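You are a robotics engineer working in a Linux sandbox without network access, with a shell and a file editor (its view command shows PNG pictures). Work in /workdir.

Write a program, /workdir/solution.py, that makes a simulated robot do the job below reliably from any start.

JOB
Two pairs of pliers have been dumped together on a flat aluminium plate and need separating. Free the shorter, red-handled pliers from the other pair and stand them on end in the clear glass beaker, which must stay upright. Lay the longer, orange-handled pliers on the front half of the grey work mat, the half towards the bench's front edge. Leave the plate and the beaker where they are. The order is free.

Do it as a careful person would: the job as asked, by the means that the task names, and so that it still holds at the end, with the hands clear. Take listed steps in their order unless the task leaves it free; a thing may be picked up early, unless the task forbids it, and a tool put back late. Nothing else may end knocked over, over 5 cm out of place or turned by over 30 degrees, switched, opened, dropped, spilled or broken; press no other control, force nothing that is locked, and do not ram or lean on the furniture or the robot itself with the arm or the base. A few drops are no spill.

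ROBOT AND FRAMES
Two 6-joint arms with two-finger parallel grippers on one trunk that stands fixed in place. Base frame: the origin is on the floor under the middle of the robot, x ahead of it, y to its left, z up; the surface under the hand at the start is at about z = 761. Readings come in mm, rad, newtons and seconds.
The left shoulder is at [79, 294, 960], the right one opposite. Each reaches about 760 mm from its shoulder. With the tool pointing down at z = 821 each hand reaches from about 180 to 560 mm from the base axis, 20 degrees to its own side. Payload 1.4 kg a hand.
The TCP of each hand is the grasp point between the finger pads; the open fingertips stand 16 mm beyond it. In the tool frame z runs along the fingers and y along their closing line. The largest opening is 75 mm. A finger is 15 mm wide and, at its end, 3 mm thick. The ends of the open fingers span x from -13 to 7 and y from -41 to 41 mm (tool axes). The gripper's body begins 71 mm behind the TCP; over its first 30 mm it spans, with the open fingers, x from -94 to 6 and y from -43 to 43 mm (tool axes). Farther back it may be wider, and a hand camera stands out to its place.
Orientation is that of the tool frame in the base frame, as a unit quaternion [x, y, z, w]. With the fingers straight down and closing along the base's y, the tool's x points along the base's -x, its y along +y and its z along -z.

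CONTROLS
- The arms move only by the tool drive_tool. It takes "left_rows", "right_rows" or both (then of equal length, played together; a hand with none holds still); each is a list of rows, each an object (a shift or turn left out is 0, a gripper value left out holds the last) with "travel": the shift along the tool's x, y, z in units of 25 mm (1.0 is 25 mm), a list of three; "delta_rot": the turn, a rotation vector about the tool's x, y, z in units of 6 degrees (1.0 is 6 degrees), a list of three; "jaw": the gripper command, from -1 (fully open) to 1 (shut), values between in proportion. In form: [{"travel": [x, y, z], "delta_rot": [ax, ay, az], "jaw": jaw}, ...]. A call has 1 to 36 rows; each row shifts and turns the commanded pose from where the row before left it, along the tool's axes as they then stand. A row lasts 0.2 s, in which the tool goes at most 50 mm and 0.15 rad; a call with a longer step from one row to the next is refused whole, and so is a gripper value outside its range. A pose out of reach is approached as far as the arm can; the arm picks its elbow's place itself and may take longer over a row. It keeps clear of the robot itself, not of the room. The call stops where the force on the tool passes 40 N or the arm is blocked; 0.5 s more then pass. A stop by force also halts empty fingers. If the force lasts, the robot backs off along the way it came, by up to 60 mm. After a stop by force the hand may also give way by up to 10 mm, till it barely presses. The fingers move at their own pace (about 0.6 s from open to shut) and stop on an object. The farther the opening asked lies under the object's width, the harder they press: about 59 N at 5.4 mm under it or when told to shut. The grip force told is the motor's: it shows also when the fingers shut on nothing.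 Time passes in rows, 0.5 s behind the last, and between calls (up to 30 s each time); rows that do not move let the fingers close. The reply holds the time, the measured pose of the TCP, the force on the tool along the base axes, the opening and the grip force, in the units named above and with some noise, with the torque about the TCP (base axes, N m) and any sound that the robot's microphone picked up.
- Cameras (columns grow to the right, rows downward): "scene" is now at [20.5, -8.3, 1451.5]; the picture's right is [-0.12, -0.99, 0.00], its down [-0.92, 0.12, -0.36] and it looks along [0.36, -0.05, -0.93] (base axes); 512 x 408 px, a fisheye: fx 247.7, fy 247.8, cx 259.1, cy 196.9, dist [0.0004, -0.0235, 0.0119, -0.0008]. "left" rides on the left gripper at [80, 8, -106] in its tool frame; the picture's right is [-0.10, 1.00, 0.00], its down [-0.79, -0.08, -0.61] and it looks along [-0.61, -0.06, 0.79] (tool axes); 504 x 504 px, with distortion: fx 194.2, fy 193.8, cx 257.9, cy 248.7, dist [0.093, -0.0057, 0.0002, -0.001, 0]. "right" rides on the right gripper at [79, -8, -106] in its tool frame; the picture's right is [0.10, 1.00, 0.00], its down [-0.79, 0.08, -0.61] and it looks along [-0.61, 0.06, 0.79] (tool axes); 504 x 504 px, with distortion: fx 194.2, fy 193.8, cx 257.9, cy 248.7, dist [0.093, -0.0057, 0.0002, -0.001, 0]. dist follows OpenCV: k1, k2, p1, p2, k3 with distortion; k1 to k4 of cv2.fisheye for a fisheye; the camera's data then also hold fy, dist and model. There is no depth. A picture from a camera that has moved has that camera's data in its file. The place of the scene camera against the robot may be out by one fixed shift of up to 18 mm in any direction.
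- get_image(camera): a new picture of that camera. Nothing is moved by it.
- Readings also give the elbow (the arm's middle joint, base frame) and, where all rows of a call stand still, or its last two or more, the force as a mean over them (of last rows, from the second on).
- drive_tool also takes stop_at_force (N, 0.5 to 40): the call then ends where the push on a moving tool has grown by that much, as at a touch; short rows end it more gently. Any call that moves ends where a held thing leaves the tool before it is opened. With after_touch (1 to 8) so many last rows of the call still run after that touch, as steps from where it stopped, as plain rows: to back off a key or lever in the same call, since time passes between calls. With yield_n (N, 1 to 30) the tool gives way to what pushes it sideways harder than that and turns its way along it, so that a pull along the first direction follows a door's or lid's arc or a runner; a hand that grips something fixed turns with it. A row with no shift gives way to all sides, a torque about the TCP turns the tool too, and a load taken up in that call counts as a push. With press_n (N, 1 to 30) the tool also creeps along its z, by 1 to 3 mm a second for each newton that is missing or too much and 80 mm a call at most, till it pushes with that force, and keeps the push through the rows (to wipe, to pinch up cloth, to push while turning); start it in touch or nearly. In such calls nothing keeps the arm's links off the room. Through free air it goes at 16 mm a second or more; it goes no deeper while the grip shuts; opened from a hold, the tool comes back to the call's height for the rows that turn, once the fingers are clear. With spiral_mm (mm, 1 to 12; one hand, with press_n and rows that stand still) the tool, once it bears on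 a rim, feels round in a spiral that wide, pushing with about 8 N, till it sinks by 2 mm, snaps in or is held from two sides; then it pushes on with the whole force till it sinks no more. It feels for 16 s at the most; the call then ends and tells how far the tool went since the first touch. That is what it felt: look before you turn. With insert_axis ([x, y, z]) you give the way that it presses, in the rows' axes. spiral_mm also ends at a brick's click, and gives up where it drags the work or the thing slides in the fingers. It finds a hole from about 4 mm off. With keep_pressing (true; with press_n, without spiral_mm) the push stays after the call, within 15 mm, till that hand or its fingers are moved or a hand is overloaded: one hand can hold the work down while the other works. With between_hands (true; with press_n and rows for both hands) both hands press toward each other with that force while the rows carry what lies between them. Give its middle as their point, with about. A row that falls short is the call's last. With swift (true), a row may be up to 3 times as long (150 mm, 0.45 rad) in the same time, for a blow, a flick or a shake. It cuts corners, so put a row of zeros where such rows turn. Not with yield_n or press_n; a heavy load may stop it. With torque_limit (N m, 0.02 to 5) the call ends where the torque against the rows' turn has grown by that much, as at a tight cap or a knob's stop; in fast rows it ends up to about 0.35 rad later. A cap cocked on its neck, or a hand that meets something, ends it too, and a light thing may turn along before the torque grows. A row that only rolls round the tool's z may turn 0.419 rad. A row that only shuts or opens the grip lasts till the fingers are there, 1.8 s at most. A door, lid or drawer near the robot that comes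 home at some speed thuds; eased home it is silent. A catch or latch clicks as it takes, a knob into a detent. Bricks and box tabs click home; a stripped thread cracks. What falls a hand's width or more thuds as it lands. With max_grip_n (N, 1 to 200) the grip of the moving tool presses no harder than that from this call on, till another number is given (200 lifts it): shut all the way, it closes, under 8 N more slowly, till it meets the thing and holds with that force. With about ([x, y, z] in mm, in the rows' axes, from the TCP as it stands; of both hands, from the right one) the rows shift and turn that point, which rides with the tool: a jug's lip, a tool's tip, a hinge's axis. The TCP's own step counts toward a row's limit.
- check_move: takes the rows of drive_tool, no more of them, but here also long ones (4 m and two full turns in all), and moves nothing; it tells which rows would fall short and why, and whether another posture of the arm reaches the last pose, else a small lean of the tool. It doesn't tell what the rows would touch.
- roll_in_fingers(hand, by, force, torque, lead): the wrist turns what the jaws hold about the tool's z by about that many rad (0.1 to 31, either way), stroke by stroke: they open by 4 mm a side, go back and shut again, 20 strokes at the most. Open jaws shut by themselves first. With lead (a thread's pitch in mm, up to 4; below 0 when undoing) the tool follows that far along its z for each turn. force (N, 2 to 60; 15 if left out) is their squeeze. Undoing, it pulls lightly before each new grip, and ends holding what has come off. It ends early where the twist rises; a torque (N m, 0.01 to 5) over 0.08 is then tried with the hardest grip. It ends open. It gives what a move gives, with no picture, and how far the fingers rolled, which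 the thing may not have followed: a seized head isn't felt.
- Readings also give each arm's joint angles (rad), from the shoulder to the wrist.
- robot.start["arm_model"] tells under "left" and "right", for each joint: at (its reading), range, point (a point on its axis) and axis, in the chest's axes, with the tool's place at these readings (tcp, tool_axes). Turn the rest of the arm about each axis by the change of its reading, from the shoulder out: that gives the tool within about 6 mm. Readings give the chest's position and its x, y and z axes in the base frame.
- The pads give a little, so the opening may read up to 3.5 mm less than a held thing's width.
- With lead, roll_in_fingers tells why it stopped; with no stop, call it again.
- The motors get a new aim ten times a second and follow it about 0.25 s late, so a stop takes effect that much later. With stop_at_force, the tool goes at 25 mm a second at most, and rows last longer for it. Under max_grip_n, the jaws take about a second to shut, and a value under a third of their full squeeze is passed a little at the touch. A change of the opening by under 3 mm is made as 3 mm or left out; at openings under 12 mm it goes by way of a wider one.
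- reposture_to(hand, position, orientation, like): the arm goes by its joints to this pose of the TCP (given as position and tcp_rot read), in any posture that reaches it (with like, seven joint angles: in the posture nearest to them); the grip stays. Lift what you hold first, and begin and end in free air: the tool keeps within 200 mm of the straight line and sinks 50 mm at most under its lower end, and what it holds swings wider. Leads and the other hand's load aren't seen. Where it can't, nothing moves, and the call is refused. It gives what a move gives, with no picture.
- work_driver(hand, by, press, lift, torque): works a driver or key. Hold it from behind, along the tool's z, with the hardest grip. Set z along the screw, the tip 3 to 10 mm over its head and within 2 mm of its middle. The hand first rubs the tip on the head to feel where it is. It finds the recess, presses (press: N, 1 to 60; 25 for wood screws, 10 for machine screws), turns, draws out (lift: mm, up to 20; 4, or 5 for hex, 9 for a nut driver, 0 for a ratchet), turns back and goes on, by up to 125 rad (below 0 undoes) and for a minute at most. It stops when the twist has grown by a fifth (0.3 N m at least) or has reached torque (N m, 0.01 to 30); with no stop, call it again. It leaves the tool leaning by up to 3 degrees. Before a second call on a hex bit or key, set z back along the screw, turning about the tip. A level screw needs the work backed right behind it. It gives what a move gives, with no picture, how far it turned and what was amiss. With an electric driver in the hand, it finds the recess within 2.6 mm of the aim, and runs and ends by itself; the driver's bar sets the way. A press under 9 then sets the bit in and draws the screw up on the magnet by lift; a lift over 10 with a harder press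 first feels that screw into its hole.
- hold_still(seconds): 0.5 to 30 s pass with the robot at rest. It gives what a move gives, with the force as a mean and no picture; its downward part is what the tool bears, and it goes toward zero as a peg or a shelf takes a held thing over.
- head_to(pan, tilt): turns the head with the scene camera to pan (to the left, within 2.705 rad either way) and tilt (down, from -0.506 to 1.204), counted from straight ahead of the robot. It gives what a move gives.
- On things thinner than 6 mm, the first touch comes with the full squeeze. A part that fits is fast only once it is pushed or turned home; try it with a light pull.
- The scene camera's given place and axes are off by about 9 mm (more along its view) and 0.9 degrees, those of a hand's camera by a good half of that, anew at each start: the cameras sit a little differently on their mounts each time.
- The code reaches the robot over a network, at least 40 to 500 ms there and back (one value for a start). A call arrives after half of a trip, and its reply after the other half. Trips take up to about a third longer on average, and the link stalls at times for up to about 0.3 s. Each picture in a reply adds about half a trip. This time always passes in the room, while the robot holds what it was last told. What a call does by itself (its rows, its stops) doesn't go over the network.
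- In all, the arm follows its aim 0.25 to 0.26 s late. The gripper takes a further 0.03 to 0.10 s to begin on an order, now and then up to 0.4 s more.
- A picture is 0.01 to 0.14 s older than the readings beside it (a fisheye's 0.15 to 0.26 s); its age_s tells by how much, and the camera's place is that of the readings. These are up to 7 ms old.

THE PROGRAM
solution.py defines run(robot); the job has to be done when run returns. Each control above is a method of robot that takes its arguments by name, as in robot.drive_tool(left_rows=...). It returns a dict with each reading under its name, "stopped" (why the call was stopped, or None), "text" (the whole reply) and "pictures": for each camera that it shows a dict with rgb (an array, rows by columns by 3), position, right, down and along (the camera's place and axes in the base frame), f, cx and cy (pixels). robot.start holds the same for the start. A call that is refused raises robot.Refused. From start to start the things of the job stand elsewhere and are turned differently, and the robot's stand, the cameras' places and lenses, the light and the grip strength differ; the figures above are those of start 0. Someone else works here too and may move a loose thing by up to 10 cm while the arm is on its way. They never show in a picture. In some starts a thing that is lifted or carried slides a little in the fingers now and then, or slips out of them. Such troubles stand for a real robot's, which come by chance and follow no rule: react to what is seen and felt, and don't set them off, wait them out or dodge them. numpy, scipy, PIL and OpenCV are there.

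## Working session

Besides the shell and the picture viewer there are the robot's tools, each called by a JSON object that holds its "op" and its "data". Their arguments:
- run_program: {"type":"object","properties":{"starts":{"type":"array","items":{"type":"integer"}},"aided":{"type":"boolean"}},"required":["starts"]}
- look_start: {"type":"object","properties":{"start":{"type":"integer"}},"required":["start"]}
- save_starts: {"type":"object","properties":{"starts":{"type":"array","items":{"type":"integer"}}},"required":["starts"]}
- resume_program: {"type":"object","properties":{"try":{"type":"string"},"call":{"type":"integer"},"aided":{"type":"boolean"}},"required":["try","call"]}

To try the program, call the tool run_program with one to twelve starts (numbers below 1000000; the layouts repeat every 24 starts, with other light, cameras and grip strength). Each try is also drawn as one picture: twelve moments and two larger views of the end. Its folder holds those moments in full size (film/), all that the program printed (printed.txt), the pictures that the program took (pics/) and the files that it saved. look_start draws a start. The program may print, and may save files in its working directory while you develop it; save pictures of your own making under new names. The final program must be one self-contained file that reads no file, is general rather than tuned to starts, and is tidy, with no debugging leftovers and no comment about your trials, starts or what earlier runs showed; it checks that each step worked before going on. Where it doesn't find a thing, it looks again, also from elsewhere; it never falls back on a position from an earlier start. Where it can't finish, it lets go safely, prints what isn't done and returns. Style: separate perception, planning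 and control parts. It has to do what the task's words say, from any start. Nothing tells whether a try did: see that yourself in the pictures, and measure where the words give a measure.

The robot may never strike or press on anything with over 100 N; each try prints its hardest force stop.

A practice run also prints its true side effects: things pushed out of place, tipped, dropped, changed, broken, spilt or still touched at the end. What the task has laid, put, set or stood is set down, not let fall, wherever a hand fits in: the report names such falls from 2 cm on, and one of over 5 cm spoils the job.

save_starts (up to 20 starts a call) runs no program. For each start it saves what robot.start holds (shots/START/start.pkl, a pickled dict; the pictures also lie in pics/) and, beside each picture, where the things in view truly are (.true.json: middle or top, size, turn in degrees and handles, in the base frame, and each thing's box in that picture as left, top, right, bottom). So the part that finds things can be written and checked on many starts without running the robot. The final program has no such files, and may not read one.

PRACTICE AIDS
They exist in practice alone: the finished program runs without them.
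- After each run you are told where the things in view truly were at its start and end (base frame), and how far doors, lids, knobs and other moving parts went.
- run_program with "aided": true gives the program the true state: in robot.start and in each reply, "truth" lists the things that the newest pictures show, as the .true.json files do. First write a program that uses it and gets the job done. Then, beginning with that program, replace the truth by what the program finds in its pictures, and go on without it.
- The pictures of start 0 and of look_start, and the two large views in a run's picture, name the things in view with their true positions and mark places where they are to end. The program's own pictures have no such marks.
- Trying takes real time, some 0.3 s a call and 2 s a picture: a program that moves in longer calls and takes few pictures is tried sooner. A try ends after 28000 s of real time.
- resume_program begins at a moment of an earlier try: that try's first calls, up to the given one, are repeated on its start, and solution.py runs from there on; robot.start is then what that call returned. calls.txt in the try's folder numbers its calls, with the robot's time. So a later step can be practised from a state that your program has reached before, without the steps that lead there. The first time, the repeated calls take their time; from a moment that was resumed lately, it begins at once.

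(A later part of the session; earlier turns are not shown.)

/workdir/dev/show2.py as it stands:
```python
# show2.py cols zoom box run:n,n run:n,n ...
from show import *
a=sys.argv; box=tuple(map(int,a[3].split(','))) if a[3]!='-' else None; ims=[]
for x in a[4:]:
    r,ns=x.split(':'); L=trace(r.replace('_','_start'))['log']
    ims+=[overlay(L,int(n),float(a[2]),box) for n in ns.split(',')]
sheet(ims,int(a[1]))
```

{"op": "run_program", "data": {"starts": [36,37,38,39,40,41,42,43,44,45,46,47]}}

```text
start 36: the program ran to its end; ended at 215 s after 151 calls; force stops 0; side effects: none; picture: runs/022_start36/film.png
truly, at the start (base frame, mm): pliers middle [420.0, 85.0, 789.0], turned -91.0 degrees; beaker top [326.0, -238.0, 765.0], turned 119.0 degrees; water pump pliers middle [420.0, 79.0, 777.0], turned -90.0 degrees; grey work mat top [630.0, 215.0, 762.0], turned -90.0 degrees; lab beaker middle [327.0, -240.0, 808.0], turned 119.0 degrees; aluminium cooling plate middle [420.0, 80.0, 765.0], turned -90.0 degrees; big fan flashlight button middle [590.0, 238.0, 910.0], slid to -0.0 (shut 0.0, open 1.0); nail brush middle [560.0, -135.0, 778.0], turned -85.0 degrees; big fan flashlight middle [623.0, 228.0, 882.0], turned 73.0 degrees; solder spool middle [591.0, -246.0, 782.0], turned -60.0 degrees; cotton swab middle [595.0, -45.0, 764.0], turned -10.0 degrees; big fan flashlight tail cap middle [624.0, 228.0, 772.0], turned 73.0 degrees; cotton swab middle [642.0, -144.0, 763.0], turned 4.0 degrees; cotton swab middle [646.0, -122.0, 763.0], turned -3.0 degrees; led board middle [650.0, -35.0, 764.0], turned -90.0 degrees; fine tweezers arm middle [684.0, -54.0, 765.0], turned to -0.0 degrees (shut 0.0, open 2.0)
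truly, at the end (base frame, mm): pliers middle [337.0, -230.0, 849.0], turned -123.0 degrees; water pump pliers middle [565.0, 276.0, 770.0], turned -92.0 degrees; grey work mat top [630.0, 215.0, 762.0], turned -90.0 degrees; lab beaker middle [327.0, -240.0, 808.0], turned 119.0 degrees; big fan flashlight middle [623.0, 228.0, 882.0], turned 73.0 degrees; battery cell middle [582.0, 556.0, 799.0], turned -90.0 degrees; battery pack middle [620.0, 475.0, 816.0], turned 60.0 degrees; soldering iron cord middle [593.0, -450.0, 767.0]; cell rack middle [565.0, 590.0, 776.0], turned -90.0 degrees; alcohol bottle cap middle [575.0, -685.0, 894.0], turned -80.0 degrees; solder spool middle [591.0, -246.0, 782.0], turned -60.0 degrees
truly, parts that move: big fan flashlight button slides from 0 (shut) to 1 (open) mm: -0 at the start, -0 to -0 on the way, -0 at the end; fine tweezers arm turns from 0 (shut) to 2 (open) degrees: -0 at the start, -0 to -0 on the way, -0 at the end; big fan flashlight cooling fan turns from 0 (shut) to 360 (open) degrees: -0 at the start, -0 to -0 on the way, -0 at the end
95 Setback: the orange pliers are not where they were.
T 215

start 37: the program ran to its end; ended at 246 s after 164 calls; force stops 0; side effects: none; picture: runs/022_start37/film.png
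truly, at the start (base frame, mm): pliers middle [370.0, 85.0, 789.0], turned -91.0 degrees; water pump pliers middle [370.0, 79.0, 777.0], turned -90.0 degrees; grey work mat top [580.0, 215.0, 762.0], turned -90.0 degrees; lab beaker middle [356.0, -254.0, 808.0], turned 32.0 degrees; aluminium cooling plate middle [370.0, 80.0, 765.0], turned -90.0 degrees; big fan flashlight middle [573.0, 228.0, 882.0], turned 73.0 degrees; nail brush middle [510.0, -135.0, 778.0], turned -85.0 degrees; solder spool middle [541.0, -246.0, 782.0], turned -60.0 degrees; big fan flashlight tail cap middle [574.0, 228.0, 772.0], turned 73.0 degrees; cotton swab middle [545.0, -45.0, 764.0], turned -10.0 degrees; cotton swab middle [592.0, -144.0, 763.0], turned 4.0 degrees; cotton swab middle [596.0, -122.0, 763.0], turned -3.0 degrees; led board middle [600.0, -35.0, 764.0], turned -90.0 degrees; soldering iron middle [644.0, -330.0, 807.0], turned 0.0 degrees; led board middle [640.0, -220.0, 762.0], turned -10.0 degrees; fine tweezers arm middle [634.0, -54.0, 765.0], turned to -0.0 degrees (shut 0.0, open 2.0)
truly, at the end (base frame, mm): pliers middle [365.0, -241.0, 849.0], turned -94.0 degrees; beaker top [358.0, -253.0, 765.0], turned 32.0 degrees; water pump pliers middle [525.0, 114.0, 770.0], turned 99.0 degrees; grey work mat top [580.0, 215.0, 762.0], turned -90.0 degrees; lab beaker middle [357.0, -254.0, 808.0], turned 32.0 degrees; big fan flashlight middle [573.0, 228.0, 882.0], turned 73.0 degrees; battery pack middle [570.0, 475.0, 816.0], turned 60.0 degrees; battery cell middle [532.0, 556.0, 799.0], turned -90.0 degrees; soldering iron cord middle [543.0, -450.0, 767.0]; alcohol bottle cap middle [525.0, -685.0, 894.0], turned -80.0 degrees; cell rack middle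 [515.0, 590.0, 776.0], turned -90.0 degrees; solder spool middle [541.0, -246.0, 782.0], turned -60.0 degrees; battery cell middle [532.0, 624.0, 799.0], turned -20.0 degrees; aluminium cooling plate middle [370.0, 80.0, 765.0], turned -90.0 degrees; alcohol bottle middle [525.0, -685.0, 830.0], turned -80.0 degrees; soldering iron middle [644.0, -330.0, 807.0], turned 0.0 degrees
truly, parts that move: fine tweezers arm turns from 0 (shut) to 2 (open) degrees: -0 at the start, -0 to -0 on the way, -0 at the end; big fan flashlight button slides from 0 (shut) to 1 (open) mm: -0 at the start, -0 to -0 on the way, -0 at the end; big fan flashlight cooling fan turns from 0 (shut) to 360 (open) degrees: -0 at the start, -0 to -0 on the way, -0 at the end; charger lid turns from 0 (shut) to 105 (open) degrees: -0 at the start, -0 to -0 on the way, -0 at the end
102 Setback: the orange pliers are not where they were.
T 246

start 38: the program ran to its end; ended at 166 s after 121 calls; force stops 0; side effects: none; picture: runs/022_start38/film.png
truly, at the start (base frame, mm): pliers middle [320.0, 85.0, 789.0], turned -91.0 degrees; beaker top [348.0, -168.0, 765.0], turned -152.0 degrees; water pump pliers middle [320.0, 79.0, 777.0], turned -90.0 degrees; grey work mat top [530.0, 215.0, 762.0], turned -90.0 degrees; big fan flashlight button middle [490.0, 238.0, 910.0], slid to -0.0 (shut 0.0, open 1.0); big fan flashlight middle [523.0, 228.0, 882.0], turned 73.0 degrees; lab beaker middle [350.0, -167.0, 808.0], turned -152.0 degrees; aluminium cooling plate middle [320.0, 80.0, 765.0], turned -90.0 degrees; nail brush middle [460.0, -135.0, 778.0], turned -85.0 degrees; big fan flashlight tail cap middle [524.0, 228.0, 772.0], turned 73.0 degrees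; cotton swab middle [495.0, -45.0, 764.0], turned -10.0 degrees; solder spool middle [491.0, -246.0, 782.0], turned -60.0 degrees; cotton swab middle [546.0, -122.0, 763.0], turned -3.0 degrees; cotton swab middle [542.0, -144.0, 763.0], turned 4.0 degrees; led board middle [550.0, -35.0, 764.0], turned -90.0 degrees; fine tweezers arm middle [584.0, -54.0, 765.0], turned to -0.0 degrees (shut 0.0, open 2.0)
truly, at the end (base frame, mm): pliers middle [361.0, -159.0, 848.0], turned -122.0 degrees; beaker top [350.0, -171.0, 765.0], turned -149.0 degrees; water pump pliers middle [467.0, 109.0, 770.0], turned -86.0 degrees; grey work mat top [530.0, 215.0, 762.0], turned -90.0 degrees; big fan flashlight middle [523.0, 228.0, 882.0], turned 73.0 degrees; battery pack middle [520.0, 475.0, 816.0], turned 60.0 degrees; lab beaker middle [352.0, -170.0, 808.0], turned -149.0 degrees; battery cell middle [482.0, 556.0, 799.0], turned -90.0 degrees; soldering iron cord middle [493.0, -450.0, 767.0]; alcohol bottle cap middle [475.0, -685.0, 894.0], turned -80.0 degrees; cell rack middle [465.0, 590.0, 776.0], turned -90.0 degrees; solder spool middle [491.0, -246.0, 782.0], turned -60.0 degrees; battery cell middle [482.0, 624.0, 799.0], turned -20.0 degrees; soldering iron middle [594.0, -330.0, 807.0], turned 0.0 degrees; alcohol bottle middle [475.0, -685.0, 830.0], turned -80.0 degrees; solder station heat dial middle [579.0, -511.0, 795.0], turned to -120.0 degrees (shut -120.0, open 120.0)
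truly, parts that move: big fan flashlight button slides from 0 (shut) to 1 (open) mm: -0 at the start, -0 to -0 on the way, -0 at the end; fine tweezers arm turns from 0 (shut) to 2 (open) degrees: -0 at the start, -0 to -0 on the way, -0 at the end; charger go key slides from 0 (shut) to 2 (open) mm: -0 at the start, -0 to -0 on the way, -0 at the end; big fan flashlight cooling fan turns from 0 (shut) to 360 (open) degrees: -0 at the start, -0 to -0 on the way, -0 at the end; solder station heat dial turns from -120 (shut) to 120 (open) degrees: -120 at the start, -120 to -120 on the way, -120 at the end
T 166

start 39: the program ran to its end; ended at 277 s after 201 calls; force stops 0; side effects: none; picture: runs/022_start39/film.png
truly, at the start (base frame, mm): pliers middle [370.0, 35.0, 789.0], turned -91.0 degrees; water pump pliers middle [370.0, 29.0, 777.0], turned -90.0 degrees; grey work mat top [580.0, 165.0, 762.0], turned -90.0 degrees; lab beaker middle [355.0, -290.0, 808.0], turned -176.0 degrees; nail brush middle [510.0, -185.0, 778.0], turned -85.0 degrees; aluminium cooling plate middle [370.0, 30.0, 765.0], turned -90.0 degrees; solder spool middle [541.0, -296.0, 782.0], turned -60.0 degrees; cotton swab middle [545.0, -95.0, 764.0], turned -10.0 degrees; cotton swab middle [592.0, -194.0, 763.0], turned 4.0 degrees; cotton swab middle [596.0, -172.0, 763.0], turned -3.0 degrees; battery cell middle [532.0, 506.0, 799.0], turned -90.0 degrees; cell rack middle [515.0, 540.0, 776.0], turned -90.0 degrees; led board middle [600.0, -85.0, 764.0], turned -90.0 degrees; battery pack middle [570.0, 425.0, 816.0], turned 60.0 degrees; fine tweezers arm middle [634.0, -104.0, 765.0], turned to -0.0 degrees (shut 0.0, open 2.0); fine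 tweezers middle [643.0, -99.0, 763.0], turned 28.0 degrees
truly, at the end (base frame, mm): pliers middle [370.0, -287.0, 851.0], turned -122.0 degrees; water pump pliers middle [519.0, 209.0, 770.0], turned -92.0 degrees; grey work mat top [580.0, 165.0, 762.0], turned -90.0 degrees; lab beaker middle [355.0, -290.0, 808.0], turned -175.0 degrees; battery cell middle [532.0, 506.0, 799.0], turned -90.0 degrees; battery pack middle [570.0, 425.0, 816.0], turned 60.0 degrees; cell rack middle [515.0, 540.0, 776.0], turned -90.0 degrees; solder spool middle [541.0, -296.0, 782.0], turned -60.0 degrees; battery cell middle [532.0, 574.0, 799.0], turned -20.0 degrees; soldering iron cord middle [543.0, -500.0, 767.0]; big fan flashlight middle [573.0, 178.0, 882.0], turned 73.0 degrees; nail brush middle [510.0, -185.0, 778.0], turned -85.0 degrees; soldering iron middle [644.0, -380.0, 807.0], turned 0.0 degrees; charger lid middle [638.0, 580.0, 871.0], turned to -0.0 degrees (shut 0.0, open 105.0)
truly, parts that move: fine tweezers arm turns from 0 (shut) to 2 (open) degrees: -0 at the start, -0 to -0 on the way, -0 at the end; big fan flashlight cooling fan turns from 0 (shut) to 360 (open) degrees: -0 at the start, -0 to -0 on the way, -0 at the end; big fan flashlight button slides from 0 (shut) to 1 (open) mm: -0 at the start, -0 to -0 on the way, -0 at the end; charger lid turns from 0 (shut) to 105 (open) degrees: -0 at the start, -0 to -0 on the way, -0 at the end
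40 Setback: the red pliers have slipped out of the fingers.
70 Setback: the red pliers have slipped out of the fingers.
106 Setback: the red pliers have slipped out of the fingers.
137 Setback: the red pliers have slipped out of the fingers.
T 276

start 40: the program ran to its end; ended at 175 s after 124 calls; force stops 0; side effects: none; picture: runs/022_start40/film.png
truly, at the start (base frame, mm): pliers middle [420.0, 35.0, 789.0], turned -91.0 degrees; beaker top [444.0, -166.0, 765.0], turned -94.0 degrees; water pump pliers middle [420.0, 29.0, 777.0], turned -90.0 degrees; grey work mat top [630.0, 165.0, 762.0], turned -90.0 degrees; lab beaker middle [444.0, -164.0, 808.0], turned -94.0 degrees; aluminium cooling plate middle [420.0, 30.0, 765.0], turned -90.0 degrees; nail brush middle [560.0, -185.0, 778.0], turned -85.0 degrees; big fan flashlight button middle [590.0, 188.0, 910.0], slid to -0.0 (shut 0.0, open 1.0); solder spool middle [591.0, -296.0, 782.0], turned -60.0 degrees; big fan flashlight middle [623.0, 178.0, 882.0], turned 73.0 degrees; cotton swab middle [595.0, -95.0, 764.0], turned -10.0 degrees; cotton swab middle [642.0, -194.0, 763.0], turned 4.0 degrees; cotton swab middle [646.0, -172.0, 763.0], turned -3.0 degrees; big fan flashlight tail cap middle [624.0, 178.0, 772.0], turned 73.0 degrees; led board middle [650.0, -85.0, 764.0], turned -90.0 degrees; fine tweezers arm middle [684.0, -104.0, 765.0], turned to -0.0 degrees (shut 0.0, open 2.0)
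truly, at the end (base frame, mm): pliers middle [454.0, -159.0, 848.0], turned -99.0 degrees; beaker top [446.0, -169.0, 765.0], turned -95.0 degrees; water pump pliers middle [571.0, 207.0, 770.0], turned -93.0 degrees; grey work mat top [630.0, 165.0, 762.0], turned -90.0 degrees; lab beaker middle [446.0, -167.0, 808.0], turned -95.0 degrees; battery cell middle [582.0, 506.0, 799.0], turned -90.0 degrees; cell rack middle [565.0, 540.0, 776.0], turned -90.0 degrees; battery pack middle [620.0, 425.0, 816.0], turned 60.0 degrees; battery cell middle [582.0, 574.0, 799.0], turned -20.0 degrees; solder spool middle [591.0, -296.0, 782.0], turned -60.0 degrees; soldering iron cord middle [593.0, -500.0, 767.0]; big fan flashlight middle [624.0, 178.0, 882.0], turned 73.0 degrees
truly, parts that move: big fan flashlight button slides from 0 (shut) to 1 (open) mm: -0 at the start, -0 to -0 on the way, -0 at the end; fine tweezers arm turns from 0 (shut) to 2 (open) degrees: -0 at the start, -0 to -0 on the way, -0 at the end; big fan flashlight cooling fan turns from 0 (shut) to 360 (open) degrees: -0 at the start, -0 to -0 on the way, -0 at the end
T 175

start 41: the program ran to its end; ended at 158 s after 119 calls; force stops 0; side effects: none; picture: runs/022_start41/film.png
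truly, at the start (base frame, mm): pliers middle [370.0, 135.0, 789.0], turned -91.0 degrees; water pump pliers middle [370.0, 129.0, 777.0], turned -90.0 degrees; grey work mat top [580.0, 265.0, 762.0], turned -90.0 degrees; aluminium cooling plate middle [370.0, 130.0, 765.0], turned -90.0 degrees; lab beaker middle [347.0, -266.0, 808.0], turned -26.0 degrees; big fan flashlight button middle [540.0, 288.0, 910.0], slid to -0.0 (shut 0.0, open 1.0); big fan flashlight middle [573.0, 278.0, 882.0], turned 73.0 degrees; nail brush middle [510.0, -85.0, 778.0], turned -85.0 degrees; solder spool middle [541.0, -196.0, 782.0], turned -60.0 degrees; big fan flashlight tail cap middle [574.0, 278.0, 772.0], turned 73.0 degrees; cotton swab middle [545.0, 5.0, 764.0], turned -10.0 degrees; cotton swab middle [592.0, -94.0, 763.0], turned 4.0 degrees; cotton swab middle [596.0, -72.0, 763.0], turned -3.0 degrees; led board middle [600.0, 15.0, 764.0], turned -90.0 degrees; soldering iron middle [644.0, -280.0, 807.0], turned 0.0 degrees; led board middle [640.0, -170.0, 762.0], turned -10.0 degrees
truly, at the end (base frame, mm): pliers middle [361.0, -256.0, 850.0], turned -86.0 degrees; beaker top [349.0, -268.0, 765.0], turned -26.0 degrees; water pump pliers middle [519.0, 166.0, 770.0], turned 93.0 degrees; grey work mat top [580.0, 265.0, 762.0], turned -90.0 degrees; lab beaker middle [348.0, -267.0, 808.0], turned -26.0 degrees; big fan flashlight middle [573.0, 278.0, 882.0], turned 73.0 degrees; alcohol bottle cap middle [525.0, -635.0, 894.0], turned -80.0 degrees; soldering iron cord middle [543.0, -400.0, 767.0]; battery pack middle [570.0, 525.0, 816.0], turned 60.0 degrees; battery cell middle [532.0, 606.0, 799.0], turned -90.0 degrees; alcohol bottle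 middle [525.0, -635.0, 830.0], turned -80.0 degrees; aluminium cooling plate middle [370.0, 130.0, 765.0], turned -90.0 degrees; cell rack middle [515.0, 640.0, 776.0], turned -90.0 degrees; solder spool middle [541.0, -196.0, 782.0], turned -60.0 degrees; big fan flashlight tail cap middle [574.0, 278.0, 772.0], turned 73.0 degrees; battery cell middle [532.0, 674.0, 799.0], turned -20.0 degrees
truly, parts that move: big fan flashlight button slides from 0 (shut) to 1 (open) mm: -0 at the start, -0 to -0 on the way, -0 at the end; fine tweezers arm turns from 0 (shut) to 2 (open) degrees: -0 at the start, -0 to -0 on the way, -0 at the end; solder station heat dial turns from -120 (shut) to 120 (open) degrees: -120 at the start, -120 to -120 on the way, -120 at the end; big fan flashlight cooling fan turns from 0 (shut) to 360 (open) degrees: -0 at the start, -0 to -0 on the way, -0 at the end; solder station power switch turns from -12 (shut) to 12 (open) degrees: -12 at the start, -12 to -12 on the way, -12 at the end
T 158

start 42: the program ran to its end; ended at 178 s after 116 calls; force stops 0; side effects: none; picture: runs/022_start42/film.png
truly, at the start (base frame, mm): pliers middle [370.0, 85.0, 789.0], turned -91.0 degrees; beaker top [338.0, -186.0, 765.0], turned 27.0 degrees; water pump pliers middle [370.0, 79.0, 777.0], turned -90.0 degrees; grey work mat top [580.0, 215.0, 762.0], turned -90.0 degrees; lab beaker middle [336.0, -187.0, 808.0], turned 27.0 degrees; aluminium cooling plate middle [370.0, 80.0, 765.0], turned -90.0 degrees; big fan flashlight button middle [540.0, 238.0, 910.0], slid to -0.0 (shut 0.0, open 1.0); nail brush middle [510.0, -135.0, 778.0], turned -85.0 degrees; big fan flashlight middle [573.0, 228.0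, 882.0], turned 73.0 degrees; solder spool middle [541.0, -246.0, 782.0], turned -60.0 degrees; cotton swab middle [545.0, -45.0, 764.0], turned -10.0 degrees; big fan flashlight tail cap middle [574.0, 228.0, 772.0], turned 73.0 degrees; cotton swab middle [592.0, -144.0, 763.0], turned 4.0 degrees; cotton swab middle [596.0, -122.0, 763.0], turned -3.0 degrees; led board middle [600.0, -35.0, 764.0], turned -90.0 degrees; fine tweezers arm middle [634.0, -54.0, 765.0], turned to -0.0 degrees (shut 0.0, open 2.0)
truly, at the end (base frame, mm): pliers middle [351.0, -181.0, 849.0], turned -137.0 degrees; beaker top [339.0, -189.0, 765.0], turned 27.0 degrees; water pump pliers middle [524.0, 163.0, 770.0], turned 93.0 degrees; grey work mat top [580.0, 215.0, 762.0], turned -90.0 degrees; lab beaker middle [338.0, -190.0, 808.0], turned 27.0 degrees; big fan flashlight middle [573.0, 228.0, 882.0], turned 73.0 degrees; battery pack middle [570.0, 475.0, 816.0], turned 60.0 degrees; battery cell middle [532.0, 556.0, 799.0], turned -90.0 degrees; soldering iron cord middle [543.0, -450.0, 767.0]; cell rack middle [515.0, 590.0, 776.0], turned -90.0 degrees; alcohol bottle cap middle [525.0, -685.0, 894.0], turned -80.0 degrees; solder spool middle [541.0, -246.0, 782.0], turned -60.0 degrees; battery cell middle [532.0, 624.0, 799.0], turned -20.0 degrees; soldering iron middle [644.0, -330.0, 807.0], turned 0.0 degrees; alcohol bottle middle [525.0, -685.0, 830.0], turned -80.0 degrees; aluminium cooling plate middle [371.0, 80.0, 765.0], turned -90.0 degrees
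truly, parts that move: big fan flashlight button slides from 0 (shut) to 1 (open) mm: -0 at the start, -0 to -0 on the way, -0 at the end; fine tweezers arm turns from 0 (shut) to 2 (open) degrees: -0 at the start, -0 to -0 on the way, -0 at the end; big fan flashlight cooling fan turns from 0 (shut) to 360 (open) degrees: -0 at the start, -0 to -0 on the way, -0 at the end
T 177

start 43: the program ran to its end; ended at 142 s after 108 calls; force stops 0; side effects: none; picture: runs/022_start43/film.png
truly, at the start (base frame, mm): pliers middle [320.0, 135.0, 789.0], turned -91.0 degrees; beaker top [291.0, -134.0, 765.0], turned 101.0 degrees; water pump pliers middle [320.0, 129.0, 777.0], turned -90.0 degrees; grey work mat top [530.0, 265.0, 762.0], turned -90.0 degrees; big fan flashlight button middle [490.0, 288.0, 910.0], slid to -0.0 (shut 0.0, open 1.0); lab beaker middle [291.0, -136.0, 808.0], turned 101.0 degrees; big fan flashlight middle [523.0, 278.0, 882.0], turned 73.0 degrees; aluminium cooling plate middle [320.0, 130.0, 765.0], turned -90.0 degrees; nail brush middle [460.0, -85.0, 778.0], turned -85.0 degrees; big fan flashlight tail cap middle [524.0, 278.0, 772.0], turned 73.0 degrees; solder spool middle [491.0, -196.0, 782.0], turned -60.0 degrees; cotton swab middle [495.0, 5.0, 764.0], turned -10.0 degrees; cotton swab middle [542.0, -94.0, 763.0], turned 4.0 degrees; cotton swab middle [546.0, -72.0, 763.0], turned -3.0 degrees; led board middle [550.0, 15.0, 764.0], turned -90.0 degrees; fine tweezers arm middle [584.0, -4.0, 765.0], turned to -0.0 degrees (shut 0.0, open 2.0)
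truly, at the end (base frame, mm): pliers middle [305.0, -129.0, 850.0], turned -113.0 degrees; beaker top [291.0, -137.0, 765.0], turned 100.0 degrees; water pump pliers middle [469.0, 353.0, 770.0], turned -92.0 degrees; grey work mat top [530.0, 265.0, 762.0], turned -90.0 degrees; big fan flashlight middle [523.0, 278.0, 882.0], turned 73.0 degrees; alcohol bottle cap middle [475.0, -635.0, 894.0], turned -80.0 degrees; lab beaker middle [292.0, -139.0, 808.0], turned 100.0 degrees; soldering iron cord middle [493.0, -400.0, 767.0]; battery pack middle [520.0, 525.0, 816.0], turned 60.0 degrees; battery cell middle [482.0, 606.0, 799.0], turned -90.0 degrees; alcohol bottle middle [475.0, -635.0, 830.0], turned -80.0 degrees; aluminium cooling plate middle [321.0, 129.0, 765.0], turned -90.0 degrees; big fan flashlight tail cap middle [524.0, 278.0, 772.0], turned 73.0 degrees; solder spool middle [491.0, -196.0, 782.0], turned -60.0 degrees; soldering iron middle [594.0, -280.0, 807.0], turned 0.0 degrees; cell rack middle [465.0, 640.0, 776.0], turned -90.0 degrees
truly, parts that move: big fan flashlight button slides from 0 (shut) to 1 (open) mm: -0 at the start, -0 to -0 on the way, -0 at the end; fine tweezers arm turns from 0 (shut) to 2 (open) degrees: -0 at the start, -0 to -0 on the way, -0 at the end; solder station heat dial turns from -120 (shut) to 120 (open) degrees: -120 at the start, -120 to -120 on the way, -120 at the end; big fan flashlight cooling fan turns from 0 (shut) to 360 (open) degrees: -0 at the start, -0 to -0 on the way, -0 at the end; black tweezers arm turns from 0 (shut) to 4 (open) degrees: -0 at the start, -0 to -0 on the way, -0 at the end
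T 141

start 44: the program ran to its end; ended at 293 s after 146 calls; force stops 0; side effects: none; picture: runs/022_start44/film.png
truly, at the start (base frame, mm): pliers middle [370.0, 35.0, 789.0], turned -91.0 degrees; beaker top [289.0, -189.0, 765.0], turned 118.0 degrees; water pump pliers middle [370.0, 29.0, 777.0], turned -90.0 degrees; grey work mat top [580.0, 165.0, 762.0], turned -90.0 degrees; lab beaker middle [290.0, -191.0, 808.0], turned 118.0 degrees; aluminium cooling plate middle [370.0, 30.0, 765.0], turned -90.0 degrees; big fan flashlight button middle [540.0, 188.0, 910.0], slid to -0.0 (shut 0.0, open 1.0); big fan flashlight middle [573.0, 178.0, 882.0], turned 73.0 degrees; nail brush middle [510.0, -185.0, 778.0], turned -85.0 degrees; big fan flashlight tail cap middle [574.0, 178.0, 772.0], turned 73.0 degrees; cotton swab middle [545.0, -95.0, 764.0], turned -10.0 degrees; solder spool middle [541.0, -296.0, 782.0], turned -60.0 degrees; cotton swab middle [592.0, -194.0, 763.0], turned 4.0 degrees; cotton swab middle [596.0, -172.0, 763.0], turned -3.0 degrees; led board middle [600.0, -85.0, 764.0], turned -90.0 degrees; fine tweezers arm middle [634.0, -104.0, 765.0], turned to -0.0 degrees (shut 0.0, open 2.0)
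truly, at the end (base frame, mm): pliers middle [481.0, -276.0, 769.0], turned 98.0 degrees; beaker top [289.0, -189.0, 765.0], turned 118.0 degrees; water pump pliers middle [531.0, 56.0, 770.0], turned -83.0 degrees; grey work mat top [580.0, 165.0, 762.0], turned -90.0 degrees; lab beaker middle [290.0, -191.0, 808.0], turned 118.0 degrees; battery cell middle [532.0, 506.0, 799.0], turned -90.0 degrees; battery pack middle [570.0, 425.0, 816.0], turned 60.0 degrees; cell rack middle [515.0, 540.0, 776.0], turned -90.0 degrees; battery cell middle [532.0, 574.0, 799.0], turned -20.0 degrees; solder spool middle [541.0, -296.0, 782.0], turned -60.0 degrees; soldering iron cord middle [543.0, -500.0, 767.0]; big fan flashlight middle [573.0, 178.0, 882.0], turned 73.0 degrees; soldering iron middle [644.0, -380.0, 807.0], turned 0.0 degrees; nail brush middle [520.0, -183.0, 778.0], turned -74.0 degrees; alcohol bottle cap middle [525.0, -735.0, 894.0], turned -80.0 degrees; charger lid middle [638.0, 580.0, 871.0], turned to -0.0 degrees (shut 0.0, open 105.0)
truly, parts that move: big fan flashlight button slides from 0 (shut) to 1 (open) mm: -0 at the start, -0 to -0 on the way, -0 at the end; fine tweezers arm turns from 0 (shut) to 2 (open) degrees: -0 at the start, -0 to -0 on the way, -0 at the end; charger go key slides from 0 (shut) to 2 (open) mm: -0 at the start, -0 to -0 on the way, -0 at the end; big fan flashlight cooling fan turns from 0 (shut) to 360 (open) degrees: -0 at the start, -0 to -0 on the way, -0 at the end; charger lid turns from 0 (shut) to 105 (open) degrees: -0 at the start, -0 to -0 on the way, -0 at the end
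58 Setback: the red pliers have slipped out of the fingers.
71 Setback: no hand has a useful grip on the red pliers.
77 Setback: no hand has a useful grip on the red pliers.
83 Setback: no hand has a useful grip on the red pliers.
89 Setback: no hand has a useful grip on the red pliers.
95 Setback: no hand has a useful grip on the red pliers.
101 Setback: no hand has a useful grip on the red pliers.
107 Setback: no hand has a useful grip on the red pliers.
114 Setback: no hand has a useful grip on the red pliers.
120 Setback: no hand has a useful grip on the red pliers.
127 Setback: no hand has a useful grip on the red pliers.
133 Setback: no hand has a useful grip on the red pliers.
140 Setback: no hand has a useful grip on the red pliers.
146 Setback: no hand has a useful grip on the red pliers.
152 Setback: no hand has a useful grip on the red pliers.
159 Setback: no hand has a useful grip on the red pliers.
164 Setback: no hand has a useful grip on the red pliers.
170 Setback: no hand has a useful grip on the red pliers.
177 Setback: no hand has a useful grip on the red pliers.
183 Setback: no hand has a useful grip on the red pliers.
188 Setback: no hand has a useful grip on the red pliers.
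193 Setback: no hand has a useful grip on the red pliers.
198 Setback: no hand has a useful grip on the red pliers.
203 Setback: no hand has a useful grip on the red pliers.
208 Setback: no hand has a useful grip on the red pliers.
293 Not done: the red pliers do not stand in the beaker.
T 293

start 45: the program ran to its end; ended at 168 s after 104 calls; force stops 0; side effects: none; picture: runs/022_start45/film.png
truly, at the start (base frame, mm): pliers middle [370.0, 85.0, 789.0], turned -91.0 degrees; beaker top [407.0, -186.0, 765.0], turned 86.0 degrees; water pump pliers middle [370.0, 79.0, 777.0], turned -90.0 degrees; grey work mat top [580.0, 215.0, 762.0], turned -90.0 degrees; aluminium cooling plate middle [370.0, 80.0, 765.0], turned -90.0 degrees; lab beaker middle [407.0, -188.0, 808.0], turned 86.0 degrees; big fan flashlight middle [573.0, 228.0, 882.0], turned 73.0 degrees; big fan flashlight tail cap middle [574.0, 228.0, 772.0], turned 73.0 degrees; nail brush middle [510.0, -135.0, 778.0], turned -85.0 degrees; cotton swab middle [545.0, -45.0, 764.0], turned -10.0 degrees; led board middle [600.0, -35.0, 764.0], turned -90.0 degrees; solder spool middle [541.0, -246.0, 782.0], turned -60.0 degrees; fine tweezers arm middle [634.0, -54.0, 765.0], turned to -0.0 degrees (shut 0.0, open 2.0); cotton swab middle [592.0, -144.0, 763.0], turned 4.0 degrees; cotton swab middle [596.0, -122.0, 763.0], turned -3.0 degrees
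truly, at the end (base frame, mm): pliers middle [413.0, -173.0, 849.0], turned -98.0 degrees; beaker top [407.0, -187.0, 765.0], turned 86.0 degrees; water pump pliers middle [517.0, 157.0, 770.0], turned 93.0 degrees; grey work mat top [580.0, 215.0, 762.0], turned -90.0 degrees; lab beaker middle [407.0, -189.0, 808.0], turned 86.0 degrees; big fan flashlight middle [573.0, 228.0, 882.0], turned 73.0 degrees; battery pack middle [570.0, 475.0, 816.0], turned 60.0 degrees; battery cell middle [532.0, 556.0, 799.0], turned -90.0 degrees; soldering iron cord middle [543.0, -450.0, 767.0]; alcohol bottle cap middle [525.0, -685.0, 894.0], turned -80.0 degrees; cell rack middle [515.0, 590.0, 776.0], turned -90.0 degrees; solder spool middle [541.0, -246.0, 782.0], turned -60.0 degrees; battery cell middle [532.0, 624.0, 799.0], turned -20.0 degrees; aluminium cooling plate middle [371.0, 80.0, 765.0], turned -90.0 degrees; soldering iron middle [644.0, -330.0, 807.0], turned 0.0 degrees; alcohol bottle middle [525.0, -685.0, 830.0], turned -80.0 degrees
truly, parts that move: fine tweezers arm turns from 0 (shut) to 2 (open) degrees: -0 at the start, -0 to -0 on the way, -0 at the end; big fan flashlight button slides from 0 (shut) to 1 (open) mm: -0 at the start, -0 to -0 on the way, -0 at the end; big fan flashlight cooling fan turns from 0 (shut) to 360 (open) degrees: -0 at the start, -0 to -0 on the way, -0 at the end
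T 168

start 46: the program ran to its end; ended at 211 s after 121 calls; force stops 0; side effects: none; picture: runs/022_start46/film.png
truly, at the start (base frame, mm): pliers middle [420.0, 35.0, 789.0], turned -91.0 degrees; beaker top [333.0, -209.0, 765.0], turned 9.0 degrees; water pump pliers middle [420.0, 29.0, 777.0], turned -90.0 degrees; grey work mat top [630.0, 165.0, 762.0], turned -90.0 degrees; lab beaker middle [331.0, -209.0, 808.0], turned 9.0 degrees; aluminium cooling plate middle [420.0, 30.0, 765.0], turned -90.0 degrees; big fan flashlight middle [623.0, 178.0, 882.0], turned 73.0 degrees; nail brush middle [560.0, -185.0, 778.0], turned -85.0 degrees; big fan flashlight tail cap middle [624.0, 178.0, 772.0], turned 73.0 degrees; cotton swab middle [595.0, -95.0, 764.0], turned -10.0 degrees; solder spool middle [591.0, -296.0, 782.0], turned -60.0 degrees; cotton swab middle [642.0, -194.0, 763.0], turned 4.0 degrees; cotton swab middle [646.0, -172.0, 763.0], turned -3.0 degrees; led board middle [650.0, -85.0, 764.0], turned -90.0 degrees
truly, at the end (base frame, mm): pliers middle [346.0, -205.0, 850.0], turned -109.0 degrees; beaker top [334.0, -211.0, 765.0], turned 9.0 degrees; water pump pliers middle [572.0, 233.0, 770.0], turned -92.0 degrees; grey work mat top [630.0, 165.0, 762.0], turned -90.0 degrees; lab beaker middle [332.0, -211.0, 808.0], turned 9.0 degrees; battery cell middle [582.0, 506.0, 799.0], turned -90.0 degrees; cell rack middle [565.0, 540.0, 776.0], turned -90.0 degrees; battery pack middle [620.0, 425.0, 816.0], turned 60.0 degrees; battery cell middle [582.0, 574.0, 799.0], turned -20.0 degrees; solder spool middle [591.0, -296.0, 782.0], turned -60.0 degrees; soldering iron cord middle [593.0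, -500.0, 767.0]; big fan flashlight middle [623.0, 178.0, 882.0], turned 73.0 degrees
truly, parts that move: fine tweezers arm turns from 0 (shut) to 2 (open) degrees: -0 at the start, -0 to -0 on the way, -0 at the end; big fan flashlight button slides from 0 (shut) to 1 (open) mm: -0 at the start, -0 to -0 on the way, -0 at the end; big fan flashlight cooling fan turns from 0 (shut) to 360 (open) degrees: -0 at the start, -0 to -0 on the way, -0 at the end; charger lid turns from 0 (shut) to 105 (open) degrees: -0 at the start, -0 to -0 on the way, -0 at the end; black tweezers arm turns from 0 (shut) to 4 (open) degrees: -0 at the start, -0 to -0 on the way, -0 at the end
T 210

start 47: the program ran to its end; ended at 153 s after 109 calls; force stops 0; side effects: none; picture: runs/022_start47/film.png
truly, at the start (base frame, mm): pliers middle [420.0, 35.0, 789.0], turned -91.0 degrees; beaker top [395.0, -165.0, 765.0], turned -118.0 degrees; water pump pliers middle [420.0, 29.0, 777.0], turned -90.0 degrees; grey work mat top [630.0, 165.0, 762.0], turned -90.0 degrees; lab beaker middle [396.0, -164.0, 808.0], turned -118.0 degrees; big fan flashlight button middle [590.0, 188.0, 910.0], slid to -0.0 (shut 0.0, open 1.0); aluminium cooling plate middle [420.0, 30.0, 765.0], turned -90.0 degrees; big fan flashlight middle [623.0, 178.0, 882.0], turned 73.0 degrees; nail brush middle [560.0, -185.0, 778.0], turned -85.0 degrees; big fan flashlight tail cap middle [624.0, 178.0, 772.0], turned 73.0 degrees; cotton swab middle [595.0, -95.0, 764.0], turned -10.0 degrees; solder spool middle [591.0, -296.0, 782.0], turned -60.0 degrees; cotton swab middle [642.0, -194.0, 763.0], turned 4.0 degrees; cotton swab middle [646.0, -172.0, 763.0], turned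 -3.0 degrees; battery pack middle [620.0, 425.0, 816.0], turned 60.0 degrees; led board middle [650.0, -85.0, 764.0], turned -90.0 degrees
truly, at the end (base frame, mm): pliers middle [407.0, -154.0, 851.0], turned -81.0 degrees; beaker top [395.0, -166.0, 765.0], turned -118.0 degrees; water pump pliers middle [573.0, 248.0, 770.0], turned -93.0 degrees; grey work mat top [630.0, 165.0, 762.0], turned -90.0 degrees; lab beaker middle [396.0, -165.0, 808.0], turned -118.0 degrees; battery cell middle [582.0, 506.0, 799.0], turned -90.0 degrees; cell rack middle [565.0, 540.0, 776.0], turned -90.0 degrees; battery pack middle [620.0, 425.0, 816.0], turned 60.0 degrees; battery cell middle [582.0, 574.0, 799.0], turned -20.0 degrees; solder spool middle [591.0, -296.0, 782.0], turned -60.0 degrees; soldering iron cord middle [593.0, -500.0, 767.0]; big fan flashlight middle [623.0, 178.0, 882.0], turned 73.0 degrees
truly, parts that move: big fan flashlight button slides from 0 (shut) to 1 (open) mm: -0 at the start, -0 to -0 on the way, -0 at the end; fine tweezers arm turns from 0 (shut) to 2 (open) degrees: -0 at the start, -0 to -0 on the way, -0 at the end; big fan flashlight cooling fan turns from 0 (shut) to 360 (open) degrees: -0 at the start, -0 to -0 on the way, -0 at the end; charger lid turns from 0 (shut) to 105 (open) degrees: -0 at the start, -0 to -0 on the way, -0 at the end; black tweezers arm turns from 0 (shut) to 4 (open) degrees: -0 at the start, -0 to -0 on the way, -0 at the end
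T 152
```

```bash
cd /workdir; sed -n 1,48p runs/022_start44/trace.txt | sed -E 's/ +/ /g' | cut -c1-170 | tail -32; cd dev; python show2.py 2 3 130,40,450,260 022_44:3,9,10,11
```

```text
 31.9 #7 tie d [-0.8 -0.2 -0.6] offset [13.7 -4.5 2.1] twist [ 0.9 -0.6 3.9]
 31.9 #7 near 92/94 [396.6 66.4 789.5] [-91.8 -4.6 8. ] splay -0.1
 36.4 move to [389.6 60. 801.3] left [-0.4 0. -1.2] 0.4deg lag [-0.6 -0.5 -2.5]
 38.2 shut 53.8 fingers 4 [ 7.4 -1.2 -5.6]
 42.3 #8 held 54/64 change [0.2 0.5 0.2] [ 2.4 -0. -0.2] grip at [ 7.2 -0.8 10.7] splay 0.3
 42.3 #8 held FAILED 0/8 change [14. 4. 0.] [-0. 0. 0.] grip at [-9.5 -7.5 23.7] splay 0.1
 42.3 #8 ground 85/99
 42.3 #8 tie d [-0. 0.5 -0.6] offset [13.7 -4. 1.6] twist [ 0.8 -0.9 3.6]
 42.3 STAND 1.03 -112 dip 25
 53.9 sweep left [ 325.5 -111.6 1026.7] lag [ 1. 6.7 -10.5] 2.9deg
 55.2 move to [ 332.5 -136.2 1013.7] left [-0.6 -0.2 -0.1] 0.4deg lag [ 0.4 6.4 -10.6]
 55.2 #9 held 52/63 change [-0.6 -0.7 -0.3] [-1.9 0.5 -0.4] grip at [ 7.7 0.1 11.1] splay -0.9
 55.2 #9 rim FAILED 23/30 [-12.6 11.8 12.3] [-0. 1.6 -0.9]
 58.0 !! drive_tool stopped in row 4 (left hand): the held thing left the tool; the commanded pose is now the measured one | []
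 58.0 >>>> Setback: the red pliers have slipped out of the fingers.
 59.6 move to [ 333.1 -135.9 1012.8] left [ 0.9 -0.3 -5.9] 0.7deg lag [ 0.9 -0.3 -5.9]
 60.9 move to [ 339.2 -115.6 1028.3] left [-1.9 -1.5 -2.1] 0.4deg lag [-1. -1.8 -8. ]
 70.0 sweep left [ 257.7 411.3 1034.1] lag [ 1.5 0.6 -0.7] 0.6deg
 71.2 standing 77 [ 430. -267.]
 71.2 #10 SCENE plate [388.7 25.6] rim [ 308. -193.] stands False {'orange': [393, 66, 775, -91, 0, 94], 'red': [513, -310, 769, 99, 0, 89]}
 71.2 PICK red ['handles', 'finish'] None
 71.2 PICK red ['handles', 'put_aside'] None
 71.2 PICK red ['head', 'put_aside'] None
 71.2 >>>> Setback: no hand has a useful grip on the red pliers.
 77.0 standing 78 [ 430.1 -268. ]
 77.0 #11 SCENE plate [388.8 25.6] rim [ 308.1 -193. ] stands False {'orange': [393, 66, 776, -91, 0, 94], 'red': [513, -311, 769, 99, 0, 89]}
 77.0 PICK red ['handles', 'finish'] None
 77.0 PICK red ['handles', 'put_aside'] None
 77.0 PICK red ['head', 'put_aside'] None
 77.0 >>>> Setback: no hand has a useful grip on the red pliers.
 82.7 standing 74 [ 430. -267.9]
 82.7 #12 SCENE plate [388.7 25.8] rim [ 308. -192.9] stands False {'orange': [393, 66, 775, -91, 0, 94], 'red': [513, -310, 769, 99, 0, 89]}
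```

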